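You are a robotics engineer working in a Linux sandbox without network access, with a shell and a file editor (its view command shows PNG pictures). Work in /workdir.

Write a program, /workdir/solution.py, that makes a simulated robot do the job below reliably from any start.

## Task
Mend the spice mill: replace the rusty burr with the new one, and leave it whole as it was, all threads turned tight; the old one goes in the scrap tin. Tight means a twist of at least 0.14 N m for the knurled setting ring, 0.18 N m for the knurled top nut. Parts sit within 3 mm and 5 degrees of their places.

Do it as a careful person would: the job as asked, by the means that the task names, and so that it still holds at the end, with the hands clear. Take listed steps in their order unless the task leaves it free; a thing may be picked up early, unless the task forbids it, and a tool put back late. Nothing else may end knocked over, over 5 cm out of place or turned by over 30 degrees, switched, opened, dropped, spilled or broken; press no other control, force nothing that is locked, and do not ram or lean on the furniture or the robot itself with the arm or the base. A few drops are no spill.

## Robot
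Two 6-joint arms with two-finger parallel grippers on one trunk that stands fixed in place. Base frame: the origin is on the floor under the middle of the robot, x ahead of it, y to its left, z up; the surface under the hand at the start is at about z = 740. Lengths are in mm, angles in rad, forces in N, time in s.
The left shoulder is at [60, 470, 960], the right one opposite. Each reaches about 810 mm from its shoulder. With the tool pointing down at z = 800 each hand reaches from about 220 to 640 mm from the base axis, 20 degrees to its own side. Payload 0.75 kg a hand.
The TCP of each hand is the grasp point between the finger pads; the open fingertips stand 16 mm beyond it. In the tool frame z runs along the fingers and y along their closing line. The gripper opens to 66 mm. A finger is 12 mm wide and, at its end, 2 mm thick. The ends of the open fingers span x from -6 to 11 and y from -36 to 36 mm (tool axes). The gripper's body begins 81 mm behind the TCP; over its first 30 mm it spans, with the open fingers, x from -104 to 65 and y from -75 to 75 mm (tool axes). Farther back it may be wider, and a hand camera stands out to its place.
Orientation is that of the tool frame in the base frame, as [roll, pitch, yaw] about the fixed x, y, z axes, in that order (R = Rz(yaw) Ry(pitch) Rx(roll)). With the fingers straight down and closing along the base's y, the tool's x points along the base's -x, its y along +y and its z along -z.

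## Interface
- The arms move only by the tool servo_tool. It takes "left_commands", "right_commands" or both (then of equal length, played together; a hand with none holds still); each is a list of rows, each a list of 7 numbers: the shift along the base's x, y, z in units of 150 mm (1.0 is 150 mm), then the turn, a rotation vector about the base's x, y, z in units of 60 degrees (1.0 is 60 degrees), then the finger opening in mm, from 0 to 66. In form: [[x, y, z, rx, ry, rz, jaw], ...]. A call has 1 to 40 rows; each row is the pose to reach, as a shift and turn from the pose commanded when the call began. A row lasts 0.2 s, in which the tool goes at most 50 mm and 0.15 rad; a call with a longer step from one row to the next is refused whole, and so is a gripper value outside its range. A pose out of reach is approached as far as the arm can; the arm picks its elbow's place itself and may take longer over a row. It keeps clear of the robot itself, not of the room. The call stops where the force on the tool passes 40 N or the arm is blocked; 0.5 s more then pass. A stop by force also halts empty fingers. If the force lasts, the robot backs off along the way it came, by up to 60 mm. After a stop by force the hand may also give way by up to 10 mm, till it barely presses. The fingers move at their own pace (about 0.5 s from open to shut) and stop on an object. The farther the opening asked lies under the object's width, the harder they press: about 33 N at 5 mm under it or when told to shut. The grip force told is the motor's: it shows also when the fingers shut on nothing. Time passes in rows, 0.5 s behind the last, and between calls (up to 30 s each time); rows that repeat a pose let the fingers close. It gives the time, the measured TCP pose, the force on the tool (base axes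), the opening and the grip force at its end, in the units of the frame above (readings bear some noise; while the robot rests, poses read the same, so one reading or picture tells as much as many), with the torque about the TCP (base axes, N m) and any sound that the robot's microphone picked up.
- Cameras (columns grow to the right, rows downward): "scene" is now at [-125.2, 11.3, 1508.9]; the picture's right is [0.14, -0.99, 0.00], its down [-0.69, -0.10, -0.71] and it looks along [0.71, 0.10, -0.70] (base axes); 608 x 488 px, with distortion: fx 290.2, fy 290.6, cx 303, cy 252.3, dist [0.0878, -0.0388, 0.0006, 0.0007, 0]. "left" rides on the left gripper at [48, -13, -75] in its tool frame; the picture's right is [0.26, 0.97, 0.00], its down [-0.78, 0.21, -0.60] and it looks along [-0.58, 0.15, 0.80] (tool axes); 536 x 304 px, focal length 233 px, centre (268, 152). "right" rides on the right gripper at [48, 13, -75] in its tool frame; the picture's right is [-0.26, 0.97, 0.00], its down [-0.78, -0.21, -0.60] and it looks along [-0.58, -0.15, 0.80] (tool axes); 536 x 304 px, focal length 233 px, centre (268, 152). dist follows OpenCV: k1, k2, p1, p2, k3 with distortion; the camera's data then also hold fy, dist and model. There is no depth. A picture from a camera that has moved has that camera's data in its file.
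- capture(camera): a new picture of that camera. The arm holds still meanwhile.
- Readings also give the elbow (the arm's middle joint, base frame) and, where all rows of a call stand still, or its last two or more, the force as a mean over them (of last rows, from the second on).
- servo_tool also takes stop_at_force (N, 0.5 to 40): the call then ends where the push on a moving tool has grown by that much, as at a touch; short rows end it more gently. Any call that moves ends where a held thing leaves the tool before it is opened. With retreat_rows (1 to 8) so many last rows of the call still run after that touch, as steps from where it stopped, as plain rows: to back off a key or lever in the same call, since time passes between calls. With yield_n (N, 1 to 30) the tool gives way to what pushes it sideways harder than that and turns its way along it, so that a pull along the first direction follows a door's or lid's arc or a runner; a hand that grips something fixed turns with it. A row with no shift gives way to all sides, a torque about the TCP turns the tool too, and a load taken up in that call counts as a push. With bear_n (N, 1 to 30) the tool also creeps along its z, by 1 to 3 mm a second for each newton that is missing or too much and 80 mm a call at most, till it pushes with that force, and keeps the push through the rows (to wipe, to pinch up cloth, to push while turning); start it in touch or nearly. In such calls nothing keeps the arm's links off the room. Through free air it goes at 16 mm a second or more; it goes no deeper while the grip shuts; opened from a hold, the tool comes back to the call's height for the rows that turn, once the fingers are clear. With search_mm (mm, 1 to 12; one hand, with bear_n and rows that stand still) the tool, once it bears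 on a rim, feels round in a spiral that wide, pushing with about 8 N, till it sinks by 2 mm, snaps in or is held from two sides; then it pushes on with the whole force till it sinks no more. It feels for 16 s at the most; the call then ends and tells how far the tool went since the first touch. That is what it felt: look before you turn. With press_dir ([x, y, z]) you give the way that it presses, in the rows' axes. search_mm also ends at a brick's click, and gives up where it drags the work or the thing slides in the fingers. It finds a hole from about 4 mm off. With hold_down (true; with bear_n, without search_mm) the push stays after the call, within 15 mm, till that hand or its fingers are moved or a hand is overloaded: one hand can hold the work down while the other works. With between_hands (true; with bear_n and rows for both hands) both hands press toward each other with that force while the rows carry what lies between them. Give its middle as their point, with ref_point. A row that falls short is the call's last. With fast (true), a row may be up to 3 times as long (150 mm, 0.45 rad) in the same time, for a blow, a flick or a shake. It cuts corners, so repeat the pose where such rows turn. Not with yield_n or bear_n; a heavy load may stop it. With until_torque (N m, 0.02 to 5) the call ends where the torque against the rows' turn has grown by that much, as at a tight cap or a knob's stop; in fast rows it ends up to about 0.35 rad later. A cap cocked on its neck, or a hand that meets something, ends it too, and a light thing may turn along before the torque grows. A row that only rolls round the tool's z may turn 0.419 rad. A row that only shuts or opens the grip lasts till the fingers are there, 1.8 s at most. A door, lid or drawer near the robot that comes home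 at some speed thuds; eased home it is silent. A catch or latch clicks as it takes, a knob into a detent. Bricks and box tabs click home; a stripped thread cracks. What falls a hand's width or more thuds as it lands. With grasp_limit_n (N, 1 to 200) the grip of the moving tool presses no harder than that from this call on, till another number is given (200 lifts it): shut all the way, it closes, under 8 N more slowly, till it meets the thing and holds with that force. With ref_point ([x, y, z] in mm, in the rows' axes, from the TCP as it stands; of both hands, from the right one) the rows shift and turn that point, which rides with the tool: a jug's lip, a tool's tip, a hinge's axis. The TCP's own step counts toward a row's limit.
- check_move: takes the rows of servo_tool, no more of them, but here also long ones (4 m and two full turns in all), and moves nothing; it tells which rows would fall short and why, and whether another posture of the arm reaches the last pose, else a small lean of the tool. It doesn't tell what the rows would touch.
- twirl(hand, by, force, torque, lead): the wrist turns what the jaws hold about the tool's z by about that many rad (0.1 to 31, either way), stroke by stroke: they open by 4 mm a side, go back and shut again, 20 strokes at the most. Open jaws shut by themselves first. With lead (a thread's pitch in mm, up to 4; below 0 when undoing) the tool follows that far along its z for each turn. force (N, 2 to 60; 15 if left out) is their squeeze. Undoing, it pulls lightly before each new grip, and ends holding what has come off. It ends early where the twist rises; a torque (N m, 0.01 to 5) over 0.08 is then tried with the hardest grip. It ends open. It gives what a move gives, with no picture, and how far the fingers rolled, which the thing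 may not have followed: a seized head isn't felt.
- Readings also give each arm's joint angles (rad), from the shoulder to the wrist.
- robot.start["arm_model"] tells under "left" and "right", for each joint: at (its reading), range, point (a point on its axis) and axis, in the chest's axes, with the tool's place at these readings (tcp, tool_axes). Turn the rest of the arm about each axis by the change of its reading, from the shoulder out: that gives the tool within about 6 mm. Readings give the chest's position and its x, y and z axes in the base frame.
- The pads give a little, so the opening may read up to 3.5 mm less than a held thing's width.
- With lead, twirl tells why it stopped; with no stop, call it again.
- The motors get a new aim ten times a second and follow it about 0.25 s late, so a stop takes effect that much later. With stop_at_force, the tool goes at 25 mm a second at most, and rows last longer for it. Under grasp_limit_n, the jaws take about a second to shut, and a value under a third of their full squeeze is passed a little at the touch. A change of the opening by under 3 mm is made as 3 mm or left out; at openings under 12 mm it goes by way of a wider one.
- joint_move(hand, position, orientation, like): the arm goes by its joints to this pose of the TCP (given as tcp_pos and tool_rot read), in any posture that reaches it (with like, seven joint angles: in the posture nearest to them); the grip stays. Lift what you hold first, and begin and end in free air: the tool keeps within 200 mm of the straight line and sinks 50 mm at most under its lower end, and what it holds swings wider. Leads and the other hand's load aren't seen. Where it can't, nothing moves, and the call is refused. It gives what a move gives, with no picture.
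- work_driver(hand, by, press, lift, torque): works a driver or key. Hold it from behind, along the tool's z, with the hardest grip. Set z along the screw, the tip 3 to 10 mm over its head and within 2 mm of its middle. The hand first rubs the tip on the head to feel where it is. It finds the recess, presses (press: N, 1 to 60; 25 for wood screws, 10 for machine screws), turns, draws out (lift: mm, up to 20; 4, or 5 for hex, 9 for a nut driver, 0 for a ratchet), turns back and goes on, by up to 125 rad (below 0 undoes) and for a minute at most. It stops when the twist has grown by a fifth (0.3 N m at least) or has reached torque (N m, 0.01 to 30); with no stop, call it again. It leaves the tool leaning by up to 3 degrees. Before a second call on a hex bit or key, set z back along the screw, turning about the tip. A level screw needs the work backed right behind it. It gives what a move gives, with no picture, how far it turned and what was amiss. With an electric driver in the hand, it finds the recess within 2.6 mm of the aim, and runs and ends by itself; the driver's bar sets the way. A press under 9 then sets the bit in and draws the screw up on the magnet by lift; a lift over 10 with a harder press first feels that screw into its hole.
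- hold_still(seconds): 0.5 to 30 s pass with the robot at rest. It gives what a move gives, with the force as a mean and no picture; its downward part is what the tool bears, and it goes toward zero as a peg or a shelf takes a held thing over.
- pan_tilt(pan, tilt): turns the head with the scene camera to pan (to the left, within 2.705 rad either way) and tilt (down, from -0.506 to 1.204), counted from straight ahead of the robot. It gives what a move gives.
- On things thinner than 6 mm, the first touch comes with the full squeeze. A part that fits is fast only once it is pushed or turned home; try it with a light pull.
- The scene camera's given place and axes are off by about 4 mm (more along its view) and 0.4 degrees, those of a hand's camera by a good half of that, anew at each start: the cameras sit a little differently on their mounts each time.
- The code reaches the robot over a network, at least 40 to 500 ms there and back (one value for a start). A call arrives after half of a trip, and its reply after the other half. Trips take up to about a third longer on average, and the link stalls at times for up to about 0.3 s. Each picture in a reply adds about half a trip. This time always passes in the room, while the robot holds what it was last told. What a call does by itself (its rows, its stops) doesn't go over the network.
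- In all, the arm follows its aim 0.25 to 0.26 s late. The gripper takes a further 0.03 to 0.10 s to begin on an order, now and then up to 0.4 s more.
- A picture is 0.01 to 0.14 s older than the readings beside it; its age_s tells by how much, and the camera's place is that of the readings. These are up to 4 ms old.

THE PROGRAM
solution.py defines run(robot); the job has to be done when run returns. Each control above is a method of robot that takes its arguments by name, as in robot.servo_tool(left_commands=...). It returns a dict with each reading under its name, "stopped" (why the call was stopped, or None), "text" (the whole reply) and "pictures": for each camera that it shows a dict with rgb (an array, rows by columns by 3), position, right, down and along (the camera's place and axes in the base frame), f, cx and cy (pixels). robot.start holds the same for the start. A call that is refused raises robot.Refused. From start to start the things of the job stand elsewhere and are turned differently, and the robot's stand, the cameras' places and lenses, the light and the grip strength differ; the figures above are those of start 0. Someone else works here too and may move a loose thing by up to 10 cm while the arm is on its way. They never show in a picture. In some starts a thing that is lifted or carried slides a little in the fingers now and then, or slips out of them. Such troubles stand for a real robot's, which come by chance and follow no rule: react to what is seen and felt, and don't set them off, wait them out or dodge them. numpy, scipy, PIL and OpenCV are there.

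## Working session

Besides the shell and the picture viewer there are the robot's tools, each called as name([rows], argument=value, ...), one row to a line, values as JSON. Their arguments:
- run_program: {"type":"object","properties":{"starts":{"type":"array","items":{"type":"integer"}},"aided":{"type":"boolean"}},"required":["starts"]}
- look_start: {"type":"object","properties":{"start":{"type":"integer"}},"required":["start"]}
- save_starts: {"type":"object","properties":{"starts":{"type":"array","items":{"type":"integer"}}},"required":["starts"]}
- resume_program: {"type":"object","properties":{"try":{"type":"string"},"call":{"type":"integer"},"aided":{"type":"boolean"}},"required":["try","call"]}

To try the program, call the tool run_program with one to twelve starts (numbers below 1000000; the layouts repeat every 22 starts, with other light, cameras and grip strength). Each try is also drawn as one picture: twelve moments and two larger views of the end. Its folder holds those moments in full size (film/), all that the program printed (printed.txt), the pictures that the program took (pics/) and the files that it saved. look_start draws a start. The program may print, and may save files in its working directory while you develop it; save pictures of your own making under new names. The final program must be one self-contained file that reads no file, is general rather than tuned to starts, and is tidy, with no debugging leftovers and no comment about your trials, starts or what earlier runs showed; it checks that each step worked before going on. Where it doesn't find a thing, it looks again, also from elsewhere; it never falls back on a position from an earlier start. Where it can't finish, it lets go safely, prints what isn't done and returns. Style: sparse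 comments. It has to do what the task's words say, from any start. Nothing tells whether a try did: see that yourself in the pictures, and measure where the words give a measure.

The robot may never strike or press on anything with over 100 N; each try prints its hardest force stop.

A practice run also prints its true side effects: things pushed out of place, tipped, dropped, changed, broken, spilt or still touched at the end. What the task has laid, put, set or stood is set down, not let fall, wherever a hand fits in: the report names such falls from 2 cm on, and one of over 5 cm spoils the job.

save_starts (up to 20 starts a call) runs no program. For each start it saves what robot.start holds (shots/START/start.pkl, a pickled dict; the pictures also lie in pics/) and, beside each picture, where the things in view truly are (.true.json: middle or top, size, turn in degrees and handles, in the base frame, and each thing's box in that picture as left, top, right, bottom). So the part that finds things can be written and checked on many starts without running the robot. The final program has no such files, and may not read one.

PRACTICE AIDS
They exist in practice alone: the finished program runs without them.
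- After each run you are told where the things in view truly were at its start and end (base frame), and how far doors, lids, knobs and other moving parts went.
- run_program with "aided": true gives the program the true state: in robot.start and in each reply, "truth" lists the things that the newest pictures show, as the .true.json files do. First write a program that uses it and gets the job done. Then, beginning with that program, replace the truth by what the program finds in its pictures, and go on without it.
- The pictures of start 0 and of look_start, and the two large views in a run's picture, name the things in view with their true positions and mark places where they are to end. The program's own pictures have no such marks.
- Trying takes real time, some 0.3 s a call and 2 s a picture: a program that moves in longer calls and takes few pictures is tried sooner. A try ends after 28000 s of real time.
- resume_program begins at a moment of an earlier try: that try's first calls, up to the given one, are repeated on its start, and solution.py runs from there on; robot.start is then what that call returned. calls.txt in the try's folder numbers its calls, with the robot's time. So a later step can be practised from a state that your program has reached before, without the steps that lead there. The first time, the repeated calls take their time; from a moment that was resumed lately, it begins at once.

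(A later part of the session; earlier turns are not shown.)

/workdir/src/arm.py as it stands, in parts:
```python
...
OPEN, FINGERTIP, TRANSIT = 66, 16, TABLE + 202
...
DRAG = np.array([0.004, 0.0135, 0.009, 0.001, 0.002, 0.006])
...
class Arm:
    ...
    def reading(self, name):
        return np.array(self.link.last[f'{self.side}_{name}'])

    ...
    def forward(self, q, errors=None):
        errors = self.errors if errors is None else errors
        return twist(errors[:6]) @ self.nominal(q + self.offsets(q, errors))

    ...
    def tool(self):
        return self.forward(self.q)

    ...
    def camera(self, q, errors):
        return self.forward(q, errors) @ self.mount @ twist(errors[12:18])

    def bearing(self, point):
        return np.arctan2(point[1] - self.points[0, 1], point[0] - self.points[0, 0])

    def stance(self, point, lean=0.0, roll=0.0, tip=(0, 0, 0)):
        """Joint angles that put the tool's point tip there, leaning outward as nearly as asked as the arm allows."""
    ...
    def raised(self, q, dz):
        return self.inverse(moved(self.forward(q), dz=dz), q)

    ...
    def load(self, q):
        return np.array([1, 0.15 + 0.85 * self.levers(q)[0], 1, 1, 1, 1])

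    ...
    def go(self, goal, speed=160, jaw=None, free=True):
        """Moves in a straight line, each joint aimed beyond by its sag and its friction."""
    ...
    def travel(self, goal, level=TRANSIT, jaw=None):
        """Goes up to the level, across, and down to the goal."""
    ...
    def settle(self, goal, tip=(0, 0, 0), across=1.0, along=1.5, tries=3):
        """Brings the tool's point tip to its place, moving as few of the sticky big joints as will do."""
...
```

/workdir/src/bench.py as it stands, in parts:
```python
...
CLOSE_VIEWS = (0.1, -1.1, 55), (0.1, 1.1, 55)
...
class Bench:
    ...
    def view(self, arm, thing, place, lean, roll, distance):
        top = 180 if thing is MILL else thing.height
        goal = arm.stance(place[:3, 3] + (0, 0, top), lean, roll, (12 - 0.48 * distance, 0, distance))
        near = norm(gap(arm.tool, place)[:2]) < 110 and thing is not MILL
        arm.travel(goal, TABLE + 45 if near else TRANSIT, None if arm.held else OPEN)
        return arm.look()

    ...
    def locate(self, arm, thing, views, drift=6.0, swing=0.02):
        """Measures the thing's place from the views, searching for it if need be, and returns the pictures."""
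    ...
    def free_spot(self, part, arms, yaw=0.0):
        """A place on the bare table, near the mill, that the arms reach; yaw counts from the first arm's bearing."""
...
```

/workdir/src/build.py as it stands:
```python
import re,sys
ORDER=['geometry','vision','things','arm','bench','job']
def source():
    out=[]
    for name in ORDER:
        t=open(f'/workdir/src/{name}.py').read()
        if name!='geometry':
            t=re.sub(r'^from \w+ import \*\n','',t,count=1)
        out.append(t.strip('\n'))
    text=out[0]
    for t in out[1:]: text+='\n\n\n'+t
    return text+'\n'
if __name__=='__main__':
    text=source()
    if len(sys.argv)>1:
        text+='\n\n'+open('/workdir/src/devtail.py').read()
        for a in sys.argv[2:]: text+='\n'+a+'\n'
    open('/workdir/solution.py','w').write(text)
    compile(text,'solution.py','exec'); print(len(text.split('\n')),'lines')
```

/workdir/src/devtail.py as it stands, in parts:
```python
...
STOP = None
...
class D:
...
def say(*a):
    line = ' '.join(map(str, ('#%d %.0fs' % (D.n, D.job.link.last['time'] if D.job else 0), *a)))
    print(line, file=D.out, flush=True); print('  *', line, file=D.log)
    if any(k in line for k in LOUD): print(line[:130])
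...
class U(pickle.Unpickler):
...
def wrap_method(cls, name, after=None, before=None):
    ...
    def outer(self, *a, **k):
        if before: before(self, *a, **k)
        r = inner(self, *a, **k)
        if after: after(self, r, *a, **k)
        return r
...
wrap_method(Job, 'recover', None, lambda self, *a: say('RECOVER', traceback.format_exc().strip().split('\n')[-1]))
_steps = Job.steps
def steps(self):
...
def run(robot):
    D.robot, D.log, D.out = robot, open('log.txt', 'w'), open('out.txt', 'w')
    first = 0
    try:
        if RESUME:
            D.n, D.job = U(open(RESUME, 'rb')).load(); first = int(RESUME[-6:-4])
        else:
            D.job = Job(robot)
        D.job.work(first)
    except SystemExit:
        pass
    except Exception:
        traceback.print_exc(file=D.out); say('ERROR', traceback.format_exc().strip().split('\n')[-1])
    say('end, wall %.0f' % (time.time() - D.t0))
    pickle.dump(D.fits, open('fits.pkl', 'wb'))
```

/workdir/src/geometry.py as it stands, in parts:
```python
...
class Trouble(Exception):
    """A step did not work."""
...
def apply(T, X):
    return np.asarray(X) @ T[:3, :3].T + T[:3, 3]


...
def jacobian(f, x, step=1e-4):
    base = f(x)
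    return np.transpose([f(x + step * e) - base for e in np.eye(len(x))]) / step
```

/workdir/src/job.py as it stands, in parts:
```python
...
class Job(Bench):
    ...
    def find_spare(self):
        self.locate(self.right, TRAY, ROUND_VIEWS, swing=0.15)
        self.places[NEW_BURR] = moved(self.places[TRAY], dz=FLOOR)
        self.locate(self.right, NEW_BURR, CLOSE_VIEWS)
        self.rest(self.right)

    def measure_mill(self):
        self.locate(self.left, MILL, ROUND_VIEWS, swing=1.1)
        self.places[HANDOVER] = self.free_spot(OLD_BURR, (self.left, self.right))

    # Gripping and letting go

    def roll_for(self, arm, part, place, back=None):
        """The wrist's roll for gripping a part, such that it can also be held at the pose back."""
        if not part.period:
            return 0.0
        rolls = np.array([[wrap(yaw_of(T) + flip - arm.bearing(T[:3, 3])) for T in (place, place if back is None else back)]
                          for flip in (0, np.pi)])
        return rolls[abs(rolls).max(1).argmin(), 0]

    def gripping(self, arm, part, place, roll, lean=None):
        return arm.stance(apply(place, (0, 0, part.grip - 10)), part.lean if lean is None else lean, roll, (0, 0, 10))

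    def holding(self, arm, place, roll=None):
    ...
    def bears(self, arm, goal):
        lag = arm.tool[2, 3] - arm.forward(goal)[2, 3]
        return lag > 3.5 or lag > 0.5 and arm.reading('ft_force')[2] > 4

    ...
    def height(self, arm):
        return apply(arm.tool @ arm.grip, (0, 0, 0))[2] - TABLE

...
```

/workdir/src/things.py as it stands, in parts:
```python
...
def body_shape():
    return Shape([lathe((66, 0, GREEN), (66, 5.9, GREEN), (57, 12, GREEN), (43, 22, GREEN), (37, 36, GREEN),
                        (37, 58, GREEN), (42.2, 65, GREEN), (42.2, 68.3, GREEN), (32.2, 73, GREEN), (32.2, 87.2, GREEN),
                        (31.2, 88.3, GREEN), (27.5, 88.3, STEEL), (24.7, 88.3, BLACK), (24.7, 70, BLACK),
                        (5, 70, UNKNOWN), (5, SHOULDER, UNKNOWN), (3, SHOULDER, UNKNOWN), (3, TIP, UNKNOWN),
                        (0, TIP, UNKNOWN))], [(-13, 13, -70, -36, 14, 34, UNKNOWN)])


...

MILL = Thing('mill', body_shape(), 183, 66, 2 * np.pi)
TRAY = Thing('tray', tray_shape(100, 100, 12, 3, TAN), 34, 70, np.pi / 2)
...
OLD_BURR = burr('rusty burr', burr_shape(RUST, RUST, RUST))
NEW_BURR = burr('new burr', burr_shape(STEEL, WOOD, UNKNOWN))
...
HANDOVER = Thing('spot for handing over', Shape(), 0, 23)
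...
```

```bash
cd /workdir; cat > src/lg.sh <<'EOF'
#!/bin/bash
# lg.sh run from to
awk -v a=$2 -v b=$3 '/^[0-9]+ /{n=$1} n>=a && n<=b' /workdir/runs/$1*/log.txt | grep -v -E '^    (fit|sight)|captu' | sed -E "s/servo //; s/  */ /g; s/\[ /[/g; s/; the commanded pose is now the measured one//; s/stopped in row ([0-9]+) \((left|right) hand\)/STOP\1/; s/the (left|right) tool went since the first touch/went/; s/\{'bear_n[^}]*\}/SEARCH/; s/\{'until_torque[^}]*\}/UT/; s/joint . 0 \{'hand': '[a-z]*'\}/anchor/; s/ tilt 0.0//; s/stops so far[^N]*N//; s/it sank and bears again, or is held from two sides/sank/" | cut -c1-${4:-190}
EOF
chmod +x src/lg.sh; L=src/lg.sh; echo 6; grep -E 'burr|tin' runs/021_start6/out.txt | cut -c1-170 | tail -9; $L 021_start6 205 222 | grep -v '\*'; echo 7; $L 021_start7 277 288; echo 8; $L 021_start8 396 404
```

```text
6
#208 409s == step 7 take_off rusty burr wall 558
#220 429s spot rusty burr [410.0 60.0 740.0] yaw -145.3 tilt 0.0
#223 434s grip rusty burr shift [-2.53  0.77  1.99] turn [ 0.27 -1.29 -0.  ] now [410.7 57.3 754.7] yaw -147.8 tilt 1.6 TRUE#223 [404.0, 49.0] foot 755.0 yaw -159.0 tilt 
#229 442s located rusty burr [409.5 58.6 740.0] yaw -148.0 tilt 0.0 TRUE#229 [403.0, 50.0] foot 740.0 yaw -160.0 tilt 0
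#232 448s scene scrap tin [663.8 -121.4 740.0] yaw -88.0 tilt 0.0 TRUE#232 [655.0, -135.0] foot 0 yaw -90.0 tilt None
#239 461s located scrap tin [660.1 -128.2 740.0] yaw -89.4 tilt 0.0 TRUE#239 [655.0, -135.0] foot 740.0 yaw -90.0 tilt 0
#244 469s located rusty burr [409.0 58.5 740.0] yaw -148.0 tilt 0.0 TRUE#244 [403.0, 50.0] foot 740.0 yaw -160.0 tilt 0
<run_path>.Trouble: the fingers missed the rusty burr
#250 480s ERROR <run_path>.Trouble: the fingers missed the rusty burr
205 406.3 l 2 p [578.7 339.9 791.1] j6 1.46 F [-0.3 0.1 -0.3] Tz 0.02 o 42.3
206 407.4 l 1 p [580.2 339.6 802.5] j6 1.47 F [-0.1 0.9 -1.5] Tz -0.04 o 42.3
207 408.9 l 2 p [571.8 328.5 843.2] j6 1.49 F [4.6 -1.4 0.1] Tz -0.03 o 66.0
== step 7
209 411.9 l 4 p [571.8 328.8 961.8] j6 1.51 F [-1.2 0.5 -1.5] Tz -0.02 o 66.0
210 414.0 l 6 p [482.2 178.8 973.2] j6 1.14 F [3. -3.1 0.4] Tz 0.02 o 66.0
212 416.9 l 6 p [483.2 180.8 973.7] j6 -1.09 F [4. -3.3 -0.2] Tz 0.01 o 66.0
213 417.9 l 1 p [497.3 204. 972.9] j6 -1.11 F [-3.2 2.8 -0.7] Tz 0.03 o 66.0
215 422.4 l 11 p [499.6 186.7 953.2] j6 0.04 F [1.9 0. -0.4] Tz -0.01 o 38.1
216 424.3 l 5 p [500.3 186. 849.2] j6 0.01 F [0.5 -0.3 0.8] Tz 0.03 o 38.1
217 425.8 l 2 p [498.8 185.9 848.2] j6 0.01 F [-1.1 0.6 0.3] Tz 0.01 o 19.0
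 shut miss [1.12 -0.65 0.59]
218 428.3 l 8 p [497. 187. 956.7] j6 0.03 F [-0.1 0.8 -3. ] Tz -0.04 o 18.9
219 429.4 l 1 p [495.5 187.7 978.6] j6 0.06 F [-2.5 2.2 -1.5] Tz -0.02 o 18.9
221 431.9 l 5 p [402.9 62.3 979.3] j6 0.04 F [-2.7 2.6 -2.3] Tz -0.02 o 18.9
222 434.5 l 8 p [405.9 61.6 794.4] j6 0.02 F [0.1 -0.8 -0.1] Tz 0.06 o 18.9
7
 * #277 464s located mill [391.4 35.3 740.0] yaw -92.1 TRUE#277 [392.0, 25.0] foot 740.0 yaw -93.0 tilt 0
 * #277 464s == step 10 put_on new burr wall 611
== step 10
278 467.2 l 11 p [261.6 11.3 964.2] j6 0.01 F [0.7 -3.5 0.3] Tz 0.02 o 66.0
280 469.6 l 6 p [305.8 -66.9 817.8] j6 -0.00 F [-1.8 3.6 0.1] Tz -0.01 o 66.0
 * #281 470s located new burr [311.0 -81.2 740.0] yaw 13.0 TRUE#281 [311.0, -89.0] foot 740.0 yaw -101.0 tilt 0
282 471.2 l 2 p [311.7 -78. 813.3] j6 0.01 F [3.5 -5. -1.1] Tz -0.02 o 37.9
283 472.3 l 2 p [310.7 -78.3 778.7] j6 -0.00 F [-0.6 -1.6 0.7] Tz -0.04 o 37.9
284 473.6 l 3 p [310.2 -77.9 777.4] j6 -0.00 F [-0.4 1.4 0.2] Tz 0.0 o 37.9
285 474.9 l 3 p [310.7 -78.5 778.5] j6 -0.00 F [-1.6 3.1 0.1] Tz -0.01 o 37.9
286 476.2 l 2 p [310.5 -78.8 778.7] j6 -0.00 F [-0.5 0.3 -0.3] Tz 0.0 o 18.9
 shut miss [-0.29 -0.59 0.13]
287 477.8 l 7 p [311.1 -78.8 904.1] j6 0.00 F [0. -0.9 -2.4] Tz -0.05 o 0.0 STOP5: the held thing left the tool
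 * #287 478s > STOP5: the held thing left the tool
288 478.7 anchor p [311.2 -79.3 904.5] j6 0.00 F [1.8 -5. 0.7] Tz 0.01 o 0.0
 * #288 479s ERROR <run_path>.Slipped: the new burr left the fingers
 * #288 479s end, wall 621
8
396 702.4 l 5 p [351.7 223.4 820. ] j6 -1.23 F [-1.3 1.3 -0.2] Tz 0.0 o 66.0
 * #397 702s located crank [353.5 212.8 740.0] yaw -109.3 TRUE#397 [362.0, 248.0] foot 740.0 yaw -111.0 tilt 0
398 704.9 l 3 p [354.6 213.8 816.2] j6 -1.20 F [-1.1 0.6 0. ] Tz -0.01 o 41.0
399 706.3 l 3 p [352. 214.4 758.6] j6 -1.21 F [0.4 -0.5 -0.1] Tz 0.01 o 41.0
400 707.7 l 3 p [352.5 213.9 757.7] j6 -1.20 F [-0.2 1. -0.7] Tz 0.01 o 41.0
401 709.0 l 3 p [353.6 212.9 758.1] j6 -1.21 F [0.6 -1.2 -0.3] Tz -0.05 o 41.0
402 710.5 l 2 p [353.6 212.4 758.2] j6 -1.21 F [0.1 0.9 0.6] Tz -0.01 o 22.0
 shut miss [-0.15 0.41 0.75]
403 712.6 l 7 p [355.8 212.9 935.1] j6 -1.21 F [0.9 0.4 -1.8] Tz 0.0 o 0.0 heard: thud STOP7: the held thing left the tool
 * #403 713s > heard: thud
 * #403 713s > STOP7: the held thing left the tool
404 713.6 anchor p [355.4 212.9 935.3] j6 -1.22 F [0.3 1.1 -0.1] Tz 0.06 o 0.0
 * #404 714s ERROR <run_path>.Slipped: the crank left the fingers
 * #404 714s end, wall 931
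```

```bash
cd /workdir; L=src/lg.sh; echo 6; $L 021_start6 244 250; echo 9; $L 021_start9 340 353; echo 10; $L 021_start10 118 127; echo 11; $L 021_start11 426 437; echo 12; $L 021_start12 155 160;  echo 13; $L 021_start13 436 446; echo 14; $L 021_start14 160 172; echo 15;  $L 021_start15 118 127
```

```text
6
 * #244 469s located rusty burr [409.0 58.5 740.0] yaw -148.0 TRUE#244 [403.0, 50.0] foot 740.0 yaw -160.0 tilt 0
245 472.3 r 5 p [408. 54.3 813.8] j6 -0.15 F [3.5 3.6 -0.7] Tz 0.0 o 38.1
246 473.6 r 2 p [408. 53.8 777.9] j6 -0.08 F [0.3 1.3 0.4] Tz -0.04 o 38.1
247 475.2 r 3 p [406.8 54.1 776.5] j6 -0.08 F [0.3 0.2 -0.3] Tz 0.05 o 38.1
248 476.7 r 3 p [406.7 53.9 776.5] j6 -0.08 F [0.5 0.6 -0.3] Tz 0.03 o 38.1
249 478.2 r 3 p [406.8 54. 776.8] j6 -0.08 F [-1.1 -0.7 -1.2] Tz 0.0 o 38.1
250 479.6 r 2 p [407.2 55.8 780.9] j6 -0.08 F [-0.3 -0.3 0.5] Tz -0.01 o 0.0
 * #250 480s ERROR <run_path>.Trouble: the fingers missed the rusty burr
 * #250 480s end, wall 617
9
340 512.6 l 7 p [543.1 281.7 960.7] j6 -0.04 F [0.1 0.3 -2.4] Tz 0.08 o 34.3
341 518.0 l 24 p [473.3 114.8 962. ] j6 2.69 F [-4. 3. -2.1] Tz 0.0 o 34.3
 * #342 518s grip setting ring shift [-0.2 0.02 -0.1 ] turn [0.05 -0.09 0. ] now [472.8 115.5 942.4] yaw -146.5 tilt 0.8 TRUE#342 [469.0, 118.0] foot 943.0 yaw 65.0 tilt 1
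 * #342 518s held sight mill like 0.69 [473.5 115.4 740.0] yaw -96.7
343 519.6 l 3 p [473.8 114.3 936.6] j6 2.69 F [-0.8 -0.7 -0.5] Tz 0.03 o 34.3
344 520.8 l 3 p [473.7 114.2 924.7] j6 2.69 F [0.6 -0.7 -0.3] Tz 0.0 o 34.3
345 522.1 l 4 p [474.4 113.7 918.7] j6 2.69 F [-1.6 0.2 10.2] Tz -0.01 o 34.3
346 526.8 l 3 SEARCH p [473.2 115.2 905.7] j6 2.69 F [-1.1 0.9 2.5] Tz -0.02 o 34.3 went: [-1.3, 1.6, -13.0] STOP3: sank
347 527.6 anchor p [473.1 115.1 905.7] j6 2.69 F [0.6 0.4 -0.1] Tz 0.03 o 34.3
348 528.6 l 2 p [473.3 115.1 905.6] j6 2.69 F [-7.8 5.7 5.1] Tz 0.02 o 34.3
349 535.2 l 3 SEARCH p [473.6 115.1 902.4] j6 2.69 F [-1.9 0.3 1.5] Tz -0.01 o 34.0 went: [0.4, -0.2, -3.7] STOP3: sank
350 536.0 anchor p [473.4 115. 902.4] j6 2.69 F [2.3 -0.6 -1.1] Tz 0.05 o 34.0
351 536.7 l 1 p [473.4 115.2 902.2] j6 2.69 F [1.7 -0.2 2.2] Tz 0.06 o 34.0
 * #351 537s threaded on, height 142.6
352 540.9 l 18 p [473.3 115.4 902.4] j6 -2.68 F [-0.1 0.4 -0.1] Tz 0.04 o 34.0
353 541.8 l 2 p [472.9 115.2 908. ] j6 -2.69 F [-0.5 0.3 -1.8] Tz 0.02 o 34.0
 * #353 542s loose True
 * #353 542s ERROR <run_path>.Trouble: the setting ring has not caught its thread
 * #353 542s end, wall 748
10
 * #118 234s located top nut [335.0 304.9 740.0] yaw 67.6 TRUE#118 [341.0, 309.0] foot 740.0 yaw 96.0 tilt 0
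 * #118 234s == step 4 take_off crank wall 341
== step 4
119 236.0 l 5 p [326.8 311.3 956.9] j6 -0.26 F [0.7 -0.4 -1.5] Tz 0.02 o 65.5
120 239.2 l 12 p [432.8 129.3 974.1] j6 1.04 F [-1.8 2. -0.8] Tz 0.0 o 65.5
122 241.8 l 6 p [434.6 126.5 972.9] j6 -1.19 F [1.2 -1.9 0.3] Tz 0.03 o 65.5
123 242.8 l 1 p [449.6 148.3 973.5] j6 -1.21 F [3.3 -2.3 1.6] Tz 0.04 o 65.5
 * #124 243s located mill [451.1 129.6 740.0] yaw -96.9 TRUE#124 [455.0, 133.0] foot 740.0 yaw -97.0 tilt 0
125 245.4 l 3 p [448.9 128.7 958.1] j6 -1.13 F [-2.8 2.9 -1.2] Tz 0.01 o 40.6
126 246.8 l 3 p [450.6 129. 908.1] j6 -1.06 F [-0.4 -0.5 1.1] Tz -0.02 o 40.6
127 248.2 l 2 p [450.3 129.6 907.5] j6 -1.05 F [0. 0.3 0. ] Tz -0.03 o 35.1
 * #127 248s ERROR <run_path>.Trouble: the fingers missed the crank
 * #127 248s end, wall 352
11
426 654.2 l 7 p [531.7 319.6 958.2] j6 0.07 F [0.9 -1. -3. ] Tz 0.01 o 24.7
427 659.7 l 24 p [451.8 127.9 959.7] j6 2.73 F [-2.8 2.9 -1.6] Tz -0.04 o 24.7
 * #428 660s grip top nut shift [-0.4 -0.12 0.05] turn [-0.05 0.3 -0. ] now [452.2 127.3 941.6] yaw 168.6 tilt 0.7 TRUE#428 [456.0, 125.0] foot 942.0 yaw 164.0 tilt 1
 * #428 660s held sight mill like 0.65 [449.8 125.9 740.0] yaw -139.5
429 661.4 l 3 p [450.6 127.6 938.2] j6 2.74 F [1.1 -0.8 0.3] Tz -0.06 o 24.7
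430 662.6 l 3 p [449.5 126.3 933.2] j6 2.74 F [-1. 1.1 -0.4] Tz 0.02 o 24.7
431 664.0 l 4 p [449.1 127.7 924.7] j6 2.74 F [3.3 -2.6 6. ] Tz 0.07 o 24.5
432 680.8 l 3 SEARCH p [449. 127.7 923.7] j6 2.72 F [-2. 2.1 6.4] Tz 0.03 o 24.5 went: [-0.1, 0.0, -1.0]
433 681.6 anchor p [449. 127.6 923.7] j6 2.72 F [1.5 -1.9 0.2] Tz 0.05 o 24.5
434 698.9 l 3 SEARCH p [450.1 126.7 922.8] j6 2.69 F [-11.7 9.1 9.6] Tz -0.05 o 24.5 went: [0.8, -0.9, -0.6]
435 699.8 anchor p [449.1 127.3 922.8] j6 2.70 F [-0.7 0.4 -2.7] Tz 0.04 o 24.5
436 717.1 l 3 SEARCH p [450.1 126.7 921.7] j6 2.67 F [-7.6 5.7 11.5] Tz -0.04 o 24.5 went: [0.6, -0.6, -0.8]
437 718.0 anchor p [449.7 127.1 921.8] j6 2.67 F [-0.6 0.6 3.3] Tz 0.04 o 24.5
 * #437 718s ERROR <run_path>.Trouble: the top nut does not go on the spindle
 * #437 718s end, wall 1037
12
155 298.1 l 3 p [408.2 60.1 900.6] j6 -2.70 F [1.4 -0.6 -0.2] Tz -0.01 o 54.0
156 299.4 l 2 p [407.6 59.2 900.8] j6 -2.70 F [1.5 -1.7 2.3] Tz -0.01 o 34.9
 shut miss [0.59 0.63 0.11]
157 303.3 l 15 p [408.5 60.2 901.8] j6 2.69 F [1.6 -2.8 1.8] Tz -0.05 o 34.6
158 304.5 l 2 p [408.2 59.9 909. ] j6 2.69 F [1. -0.8 -2.6] Tz 0.04 o 34.6
 * #158 304s loose True
159 306.1 l 3 p [406.4 59.5 939.3] j6 2.71 F [-1.4 1.7 -0.5] Tz -0.06 o 0.0 STOP3: the held thing left the tool
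 * #159 306s > STOP3: the held thing left the tool
160 307.0 anchor p [405.8 59.6 938.9] j6 2.71 F [1.9 -1.4 -0.8] Tz -0.04 o 0.0
 * #160 307s ERROR <run_path>.Slipped: the setting ring left the fingers
 * #160 307s end, wall 455
13
436 690.7 l 23 p [487. 172.6 957.1] j6 2.67 F [-2.3 2.2 -0.9] Tz -0.05 o 24.8
 * #437 691s grip top nut shift [-0.96 -0.04 0.73] turn [-0.02 -0.39 0. ] now [486.6 173.2 938.9] yaw -107.7 tilt 0.9 TRUE#437 [482.0, 172.0] foot 940.0 yaw -95.0 tilt 0
 * #437 691s held sight mill like 0.64 [488.2 171.2 740.0] yaw -59.2
438 692.3 l 2 p [488.3 172.1 932.7] j6 2.67 F [0.2 -0.6 1.1] Tz -0.01 o 24.8
439 693.6 l 3 p [488. 171.3 933.1] j6 2.67 F [0.6 -0.7 -0.6] Tz 0.01 o 24.8
440 695.1 l 4 p [489. 171. 924.] j6 2.67 F [-1.4 0.7 7.9] Tz 0.0 o 24.8
441 712.0 l 3 SEARCH p [489.9 169.8 922.6] j6 2.68 F [-10.5 9.3 6.6] Tz -0.06 o 24.3 went: [0.7, -1.0, -1.1]
442 712.8 anchor p [489.6 170. 922.8] j6 2.68 F [-3.1 2. -0.9] Tz 0.06 o 24.3
443 730.3 l 3 SEARCH p [489.4 170.3 922. ] j6 2.64 F [-1.3 -0.5 3.9] Tz 0.06 o 24.3 went: [-0.2, 0.2, -0.9]
444 731.2 anchor p [489.3 170.2 922.1] j6 2.64 F [-1.2 -0.1 -2.2] Tz 0.03 o 24.3
445 748.6 l 3 SEARCH p [489.4 170.4 920.9] j6 2.60 F [-5.5 2. 6.2] Tz 0.04 o 24.3 went: [0.0, 0.1, -1.1]
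446 749.5 anchor p [489.3 170.3 921. ] j6 2.60 F [-2.4 0.4 0. ] Tz 0.03 o 24.3
 * #446 750s ERROR <run_path>.Trouble: the top nut does not go on the spindle
 * #446 750s end, wall 1046
14
160 310.8 l 6 p [430. 63.7 972.2] j6 -1.16 F [-1. 1.3 -0.7] Tz 0.05 o 65.6
161 311.8 l 1 p [447.5 81.6 972.5] j6 -1.18 F [5.1 -4.2 1.3] Tz 0.01 o 65.6
 * #162 312s located mill [445.6 62.8 740.0] yaw -148.2 TRUE#162 [455.0, 67.0] foot 740.0 yaw -147.0 tilt 0
163 314.3 l 5 p [446.4 82.7 973.1] j6 -2.80 F [2.3 -1.9 0.2] Tz 0.03 o 65.6
164 316.2 l 2 p [442. 63.7 955.8] j6 -2.81 F [-3.6 3.7 -1.1] Tz -0.04 o 53.8
165 317.6 l 3 p [444.8 62.8 897.6] j6 -2.76 F [1.1 -0.8 0.6] Tz -0.06 o 53.8
166 319.7 l 2 p [445.1 62.8 896.8] j6 -2.75 F [0.5 -0.5 -0.1] Tz 0.06 o 34.9
 shut miss [0.51 -0.06 0.24]
167 323.5 l 15 p [446.4 65.4 898. ] j6 2.69 F [-3.1 3.1 1.2] Tz -0.06 o 34.2
168 325.0 l 2 p [446.7 65.6 898. ] j6 2.70 F [-1.2 1.6 0.3] Tz 0.03 o 53.4
169 328.8 l 15 p [447.8 65.2 901. ] j6 -2.69 F [1.6 -1.7 1.3] Tz 0.01 o 53.4
170 330.3 l 3 p [445.3 64.7 894.5] j6 -2.76 F [-3. 2.3 -1.2] Tz 0.05 o 53.4
171 331.7 l 3 p [447. 62.5 900.3] j6 -2.76 F [4.5 -4.8 -0.3] Tz -0.02 o 53.4
172 333.1 l 3 p [444.8 64.8 892.6] j6 -2.76 F [-2.7 5.1 -1. ] Tz 0.01 o 53.4
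 * #172 333s ERROR <run_path>.Trouble: the fingers did not get round the setting ring
 * #172 333s end, wall 463
15
118 223.2 l 13 p [479.5 128.8 973.8] j6 1.06 F [-3.6 2.3 -1.4] Tz 0.01 o 66.0
120 225.6 l 6 p [481.8 127.4 972.9] j6 -1.17 F [-2.2 1.4 -1.4] Tz 0.0 o 66.0
121 226.5 l 1 p [499.7 151. 972.1] j6 -1.18 F [4.6 -2.4 0.9] Tz 0.01 o 66.0
 * #122 226s located mill [499.2 129.6 740.0] yaw -159.4 TRUE#122 [494.0, 123.0] foot 740.0 yaw -161.0 tilt 0
123 229.0 l 6 p [499.2 151.5 973.1] j6 0.90 F [2.4 -1.9 -0.3] Tz -0.03 o 66.0
124 230.2 l 2 p [497.2 128.2 956.3] j6 0.90 F [-3.5 3.5 -0.8] Tz -0.01 o 40.8
125 231.3 l 2 p [498.4 130. 908.8] j6 0.96 F [4.8 -3.3 -0.5] Tz -0.04 o 40.8
126 233.0 l 2 p [484.3 118.8 909.4] j6 0.96 F [-2.2 1.4 -1. ] Tz 0.0 o 0.0 STOP2: the held thing left the tool
 * #126 233s > STOP2: the held thing left the tool
127 233.9 anchor p [483.4 119.6 909.3] j6 0.96 F [-0.4 0.6 0.4] Tz -0.01 o 0.0
 * #127 234s ERROR <run_path>.Trouble: the left arm was stopped (STOP2: the held thing left the tool)
 * #127 234s end, wall 361
```

```bash
cd /workdir/src; python - <<'EOF'
t=open('arm.py').read()
t=t.replace("""    def bearing(self, point):""","""    def learn_height(self, tip, z):
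        \"\"\"Takes in that the tool's point tip is now at this height.\"\"\"
        J = jacobian(lambda errors: apply(self.forward(self.q, errors), tip), self.errors)[2]
        gain = self.doubt @ J / (J @ self.doubt @ J + 0.3 ** 2)
        self.errors = self.errors + gain * (z - apply(self.tool, tip)[2])
        self.doubt = self.doubt - np.outer(gain, J @ self.doubt)

    def bearing(self, point):""")
open('arm.py','w').write(t)
t=open('job.py').read()
t=t.replace("""        self.locate(self.right, NEW_BURR, CLOSE_VIEWS)
""","""        self.locate(self.right, NEW_BURR, CLOSE_VIEWS)
        self.touch(self.right, NEW_BURR, 7.5)
""")
t=t.replace("""        self.places[HANDOVER] = self.free_spot(OLD_BURR, (self.left, self.right))
""","""        self.places[HANDOVER] = self.free_spot(OLD_BURR, (self.left, self.right))
        self.touch(self.left, MILL, 0)

    def touch(self, arm, thing, aside):
        \"\"\"Touches the thing's top with the shut fingertips, to learn how far they are from the camera.\"\"\"
        top, tip = apply(self.places[thing], (0, 0, thing.height)), np.array([4.5, 0, FINGERTIP])
        above, below = (arm.stance(top + (0, 0, dz), 0, 0, tip - (aside, 0, 0)) for dz in (12, -9))
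        arm.travel(above, top[2] + 25, jaw=0)
        arm.settle(above, tip, across=1.5, along=4)
        arm.go(below, 20, free=False)
        if not self.bears(arm, below) or apply(arm.tool, tip)[2] > top[2] + 8:
            raise Trouble(f'the fingertips did not meet the {thing.name}')
        arm.learn_height(tip, top[2])
        arm.go(arm.raised(above, 15), 80, OPEN)
""")
open('job.py','w').write(t)
t=open('things.py').read()
t=t.replace("body_shape(), 183, 66","body_shape(), 179.5, 66")
open('things.py','w').write(t)
t=open('bench.py').read()
t=t.replace("        top = 180 if thing is MILL else thing.height\n","").replace("place[:3, 3] + (0, 0, top)","place[:3, 3] + (0, 0, thing.height)")
open('bench.py','w').write(t)
t=open('devtail.py').read()
t=t.replace("_steps = Job.steps","""def before_learn(self, tip, z): D.e = self.errors.copy(); say('touch', self.side, 'error %.1f' % (apply(self.tool, tip)[2] - z), 'F', self.reading('ft_force'), 'lag %.1f' % (self.tool[2, 3] - self.forward(self.aim - (self.sag - DRAG * 0) * self.load(self.q))[2, 3]))
wrap_method(Arm, 'learn_height', lambda self, r, tip, z: say('   mount', self.errors[12:15], 'was', D.e[12:15]), before_learn)
D.moves = []
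def before_send(self, aims, *a, **k): D.before = (self.q.copy(), self.aim.copy(), self.sag.copy())
def after_send(self, r, aims, jaw=None, **k):
    D.moves.append(dict(n=D.n, side=self.side, q0=D.before[0], aim0=D.before[1], sag=D.before[2], aims=np.array(aims), q=self.q.copy(), load=self.load(self.q), by=sys._getframe(2).f_code.co_name,
                        free=sys._getframe(2).f_locals.get('free'), held=self.held and self.held.name, opts=k, F=self.reading('ft_force'), jaw=jaw))
wrap_method(Arm, 'send', after_send, before_send)
_steps = Job.steps""")
t=t.replace("    pickle.dump(D.fits, open('fits.pkl', 'wb'))","    pickle.dump(D.fits, open('fits.pkl', 'wb')); pickle.dump(D.moves, open('moves.pkl', 'wb'))")
open('devtail.py','w').write(t)
EOF
cd ..; python src/build.py dev STOP=4
```

```text
1308 lines
```

run_program(starts=[10,14,15,16,17,18], aided=true)

```text
start 10: the program ran to its end; ended at 249 s after 126 calls; force stops 0; side effects: none; picture: runs/022_start10/film.png
truly, at the start (base frame, mm): spice mill body middle [455.0, 133.0, 826.0], turned -97.0 degrees; new burr middle [481.0, -171.0, 761.0], turned -72.0 degrees; mill hopper middle [456.0, 133.0, 850.0], turned -97.0 degrees; mill crank middle [461.0, 173.0, 907.0], turned -97.0 degrees; knurled setting ring middle [456.0, 133.0, 884.0], turned -97.0 degrees; knurled top nut middle [456.0, 133.0, 910.0], turned -97.0 degrees; rusty burr middle [456.0, 133.0, 827.0], turned -97.0 degrees; scrap tin top [688.0, -143.0, 744.0], turned -106.0 degrees; spare part tray middle [481.0, -171.0, 746.0], turned -72.0 degrees
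truly, at the end (base frame, mm): spice mill body middle [455.0, 133.0, 826.0], turned -97.0 degrees; new burr middle [482.0, -171.0, 761.0], turned -72.0 degrees; mill hopper middle [456.0, 133.0, 850.0], turned -97.0 degrees; mill crank middle [461.0, 174.0, 903.0], turned -97.0 degrees; knurled setting ring middle [456.0, 133.0, 884.0], turned -97.0 degrees; knurled top nut middle [342.0, 310.0, 749.0], turned 101.0 degrees; rusty burr middle [456.0, 133.0, 827.0], turned -97.0 degrees; scrap tin top [688.0, -143.0, 744.0], turned -106.0 degrees; small yellow t-shirt middle [612.0, 491.0, 774.0], its own corners (two of the hem, then the upper outer ends) [[612.0, 422.0, 742.0], [612.0, 479.0, 741.0], [706.0, 520.0, 741.0], [530.0, 432.0, 745.0]], the middle of its top edge [617.0, 582.0, 741.0], 21% lying open; spare part tray middle [482.0, -171.0, 746.0], turned -72.0 degrees
#126 248s end, wall 321

start 14: the program ran to its end; ended at 280 s after 136 calls; force stops 0; side effects: none; picture: runs/022_start14/film.png
truly, at the start (base frame, mm): spice mill body middle [455.0, 67.0, 826.0], turned -147.0 degrees; new burr middle [397.0, -139.0, 761.0], turned -56.0 degrees; mill hopper middle [455.0, 67.0, 850.0], turned -147.0 degrees; mill crank middle [489.0, 88.0, 907.0], turned -147.0 degrees; knurled setting ring middle [455.0, 67.0, 884.0], turned -147.0 degrees; knurled top nut middle [455.0, 67.0, 910.0], turned -147.0 degrees; rusty burr middle [455.0, 67.0, 827.0], turned -147.0 degrees; scrap tin top [617.0, -221.0, 744.0], turned -89.0 degrees; spare part tray middle [397.0, -139.0, 746.0], turned -56.0 degrees
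truly, at the end (base frame, mm): spice mill body middle [454.0, 67.0, 826.0], turned -147.0 degrees; new burr middle [402.0, -135.0, 761.0], turned -56.0 degrees; mill hopper middle [454.0, 67.0, 850.0], turned -147.0 degrees; mill crank middle [490.0, 89.0, 903.0], turned -147.0 degrees; knurled setting ring middle [455.0, 67.0, 884.0], turned -147.0 degrees; knurled top nut middle [407.0, 278.0, 749.0], turned -78.0 degrees; rusty burr middle [455.0, 67.0, 827.0], turned -147.0 degrees; scrap tin top [617.0, -221.0, 744.0], turned -89.0 degrees; small yellow t-shirt middle [562.0, 441.0, 774.0], its own corners (two of the hem, then the upper outer ends) [[562.0, 372.0, 742.0], [562.0, 429.0, 741.0], [656.0, 470.0, 741.0], [480.0, 382.0, 745.0]], the middle of its top edge [567.0, 532.0, 741.0], 21% lying open; spare part tray middle [398.0, -139.0, 746.0], turned -56.0 degrees; spice mill leaflet middle [759.0, 75.0, 873.0], turned -95.0 degrees; scrap tin middle [617.0, -221.0, 755.0], turned -89.0 degrees
#136 280s end, wall 365

start 15: the program ran to its end; ended at 237 s after 127 calls; force stops 0; side effects: none; picture: runs/022_start15/film.png
truly, at the start (base frame, mm): spice mill body middle [494.0, 123.0, 826.0], turned -161.0 degrees; new burr middle [497.0, -163.0, 761.0], turned -68.0 degrees; mill hopper middle [495.0, 123.0, 850.0], turned -161.0 degrees; mill crank middle [532.0, 136.0, 907.0], turned -161.0 degrees; knurled setting ring middle [495.0, 123.0, 884.0], turned -161.0 degrees; knurled top nut middle [495.0, 123.0, 910.0], turned -161.0 degrees; rusty burr middle [495.0, 123.0, 827.0], turned -161.0 degrees; scrap tin top [708.0, -211.0, 744.0], turned -82.0 degrees; spare part tray middle [497.0, -163.0, 746.0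], turned -68.0 degrees
truly, at the end (base frame, mm): spice mill body middle [494.0, 123.0, 826.0], turned -161.0 degrees; new burr middle [498.0, -163.0, 761.0], turned -68.0 degrees; mill hopper middle [495.0, 123.0, 850.0], turned -161.0 degrees; mill crank middle [534.0, 136.0, 903.0], turned -160.0 degrees; knurled setting ring middle [495.0, 123.0, 884.0], turned -161.0 degrees; knurled top nut middle [434.0, 324.0, 749.0], turned 33.0 degrees; scrap tin top [708.0, -211.0, 744.0], turned -82.0 degrees; small yellow t-shirt middle [662.0, 441.0, 774.0], its own corners (two of the hem, then the upper outer ends) [[662.0, 372.0, 742.0], [662.0, 429.0, 741.0], [756.0, 470.0, 741.0], [580.0, 382.0, 745.0]], the middle of its top edge [667.0, 532.0, 741.0], 21% lying open; spare part tray middle [497.0, -163.0, 746.0], turned -68.0 degrees
#127 237s end, wall 323

start 16: the program ran to its end; ended at 230 s after 134 calls; force stops 0; side effects: none; picture: runs/022_start16/film.png
truly, at the start (base frame, mm): spice mill body middle [404.0, 11.0, 826.0], turned -51.0 degrees; new burr middle [414.0, -150.0, 761.0], turned -92.0 degrees; mill hopper middle [404.0, 11.0, 850.0], turned -51.0 degrees; mill crank middle [379.0, 42.0, 907.0], turned -51.0 degrees; knurled setting ring middle [404.0, 11.0, 884.0], turned -51.0 degrees; knurled top nut middle [404.0, 11.0, 910.0], turned -51.0 degrees; rusty burr middle [404.0, 11.0, 827.0], turned -51.0 degrees; scrap tin top [602.0, -227.0, 744.0], turned -119.0 degrees; spare part tray middle [414.0, -150.0, 746.0], turned -92.0 degrees
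truly, at the end (base frame, mm): spice mill body middle [404.0, 11.0, 826.0], turned -51.0 degrees; new burr middle [415.0, -150.0, 761.0], turned -92.0 degrees; mill hopper middle [405.0, 11.0, 850.0], turned -51.0 degrees; mill crank middle [378.0, 43.0, 903.0], turned -51.0 degrees; knurled setting ring middle [405.0, 11.0, 884.0], turned -51.0 degrees; knurled top nut middle [375.0, 221.0, 749.0], turned 85.0 degrees; rusty burr middle [405.0, 11.0, 827.0], turned -51.0 degrees; scrap tin top [602.0, -227.0, 744.0], turned -119.0 degrees; small yellow t-shirt middle [562.0, 441.0, 774.0], its own corners (two of the hem, then the upper outer ends) [[562.0, 372.0, 742.0], [562.0, 429.0, 741.0], [656.0, 470.0, 741.0], [480.0, 382.0, 745.0]], the middle of its top edge [567.0, 532.0, 741.0], 21% lying open; spare part tray middle [415.0, -150.0, 746.0], turned -92.0 degrees; spice mill leaflet middle [773.0, 122.0, 873.0], turned -85.0 degrees; scrap tin middle [602.0, -227.0, 755.0], turned -119.0 degrees
#134 230s end, wall 305

start 17: the program ran to its end; ended at 247 s after 119 calls; force stops 0; side effects: none; picture: runs/022_start17/film.png
truly, at the start (base frame, mm): spice mill body middle [479.0, 191.0, 826.0], turned -26.0 degrees; new burr middle [449.0, -98.0, 761.0], turned -98.0 degrees; mill hopper middle [479.0, 191.0, 850.0], turned -26.0 degrees; mill crank middle [443.0, 209.0, 907.0], turned -26.0 degrees; knurled setting ring middle [479.0, 191.0, 884.0], turned -26.0 degrees; knurled top nut middle [479.0, 191.0, 910.0], turned -26.0 degrees; rusty burr middle [479.0, 191.0, 827.0], turned -26.0 degrees; scrap tin top [606.0, -154.0, 744.0], turned -108.0 degrees; spare part tray middle [449.0, -98.0, 746.0], turned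 -98.0 degrees
truly, at the end (base frame, mm): spice mill body middle [479.0, 191.0, 826.0], turned -26.0 degrees; new burr middle [449.0, -98.0, 761.0], turned -98.0 degrees; mill hopper middle [479.0, 191.0, 850.0], turned -26.0 degrees; mill crank middle [442.0, 210.0, 903.0], turned -26.0 degrees; knurled setting ring middle [479.0, 191.0, 884.0], turned -26.0 degrees; knurled top nut middle [388.0, 381.0, 749.0], turned 139.0 degrees; rusty burr middle [479.0, 191.0, 827.0], turned -26.0 degrees; scrap tin top [606.0, -154.0, 744.0], turned -108.0 degrees; small yellow t-shirt middle [562.0, 491.0, 774.0], its own corners (two of the hem, then the upper outer ends) [[562.0, 422.0, 742.0], [562.0, 479.0, 741.0], [656.0, 520.0, 741.0], [480.0, 432.0, 745.0]], the middle of its top edge [567.0, 582.0, 741.0], 21% lying open; spice mill leaflet middle [762.0, 148.0, 873.0], turned -88.0 degrees; spare part tray middle [449.0, -98.0, 746.0], turned -98.0 degrees
#119 247s end, wall 318

start 18: the program ran to its end; ended at 229 s after 122 calls; force stops 0; side effects: none; picture: runs/022_start18/film.png
truly, at the start (base frame, mm): spice mill body middle [515.0, 239.0, 826.0], turned -56.0 degrees; new burr middle [460.0, -36.0, 761.0], turned -85.0 degrees; mill hopper middle [516.0, 239.0, 850.0], turned -56.0 degrees; mill crank middle [494.0, 273.0, 907.0], turned -56.0 degrees; knurled setting ring middle [516.0, 239.0, 884.0], turned -56.0 degrees; knurled top nut middle [516.0, 239.0, 910.0], turned -56.0 degrees; rusty burr middle [516.0, 239.0, 827.0], turned -56.0 degrees; scrap tin top [626.0, -100.0, 744.0], turned -91.0 degrees; spare part tray middle [460.0, -36.0, 746.0], turned -85.0 degrees
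truly, at the end (base frame, mm): spice mill body middle [515.0, 239.0, 826.0], turned -56.0 degrees; new burr middle [462.0, -34.0, 761.0], turned -85.0 degrees; mill hopper middle [516.0, 239.0, 850.0], turned -56.0 degrees; mill crank middle [493.0, 274.0, 903.0], turned -56.0 degrees; knurled setting ring middle [516.0, 239.0, 884.0], turned -56.0 degrees; knurled top nut middle [394.0, 413.0, 749.0], turned 102.0 degrees; rusty burr middle [516.0, 239.0, 827.0], turned -56.0 degrees; scrap tin top [626.0, -100.0, 744.0], turned -91.0 degrees; small yellow t-shirt middle [562.0, 541.0, 774.0], its own corners (two of the hem, then the upper outer ends) [[562.0, 472.0, 742.0], [562.0, 529.0, 741.0], [656.0, 570.0, 741.0], [480.0, 482.0, 745.0]], the middle of its top edge [567.0, 632.0, 741.0], 21% lying open; spice mill leaflet middle [779.0, 228.0, 873.0], turned -88.0 degrees
#122 229s end, wall 316
```

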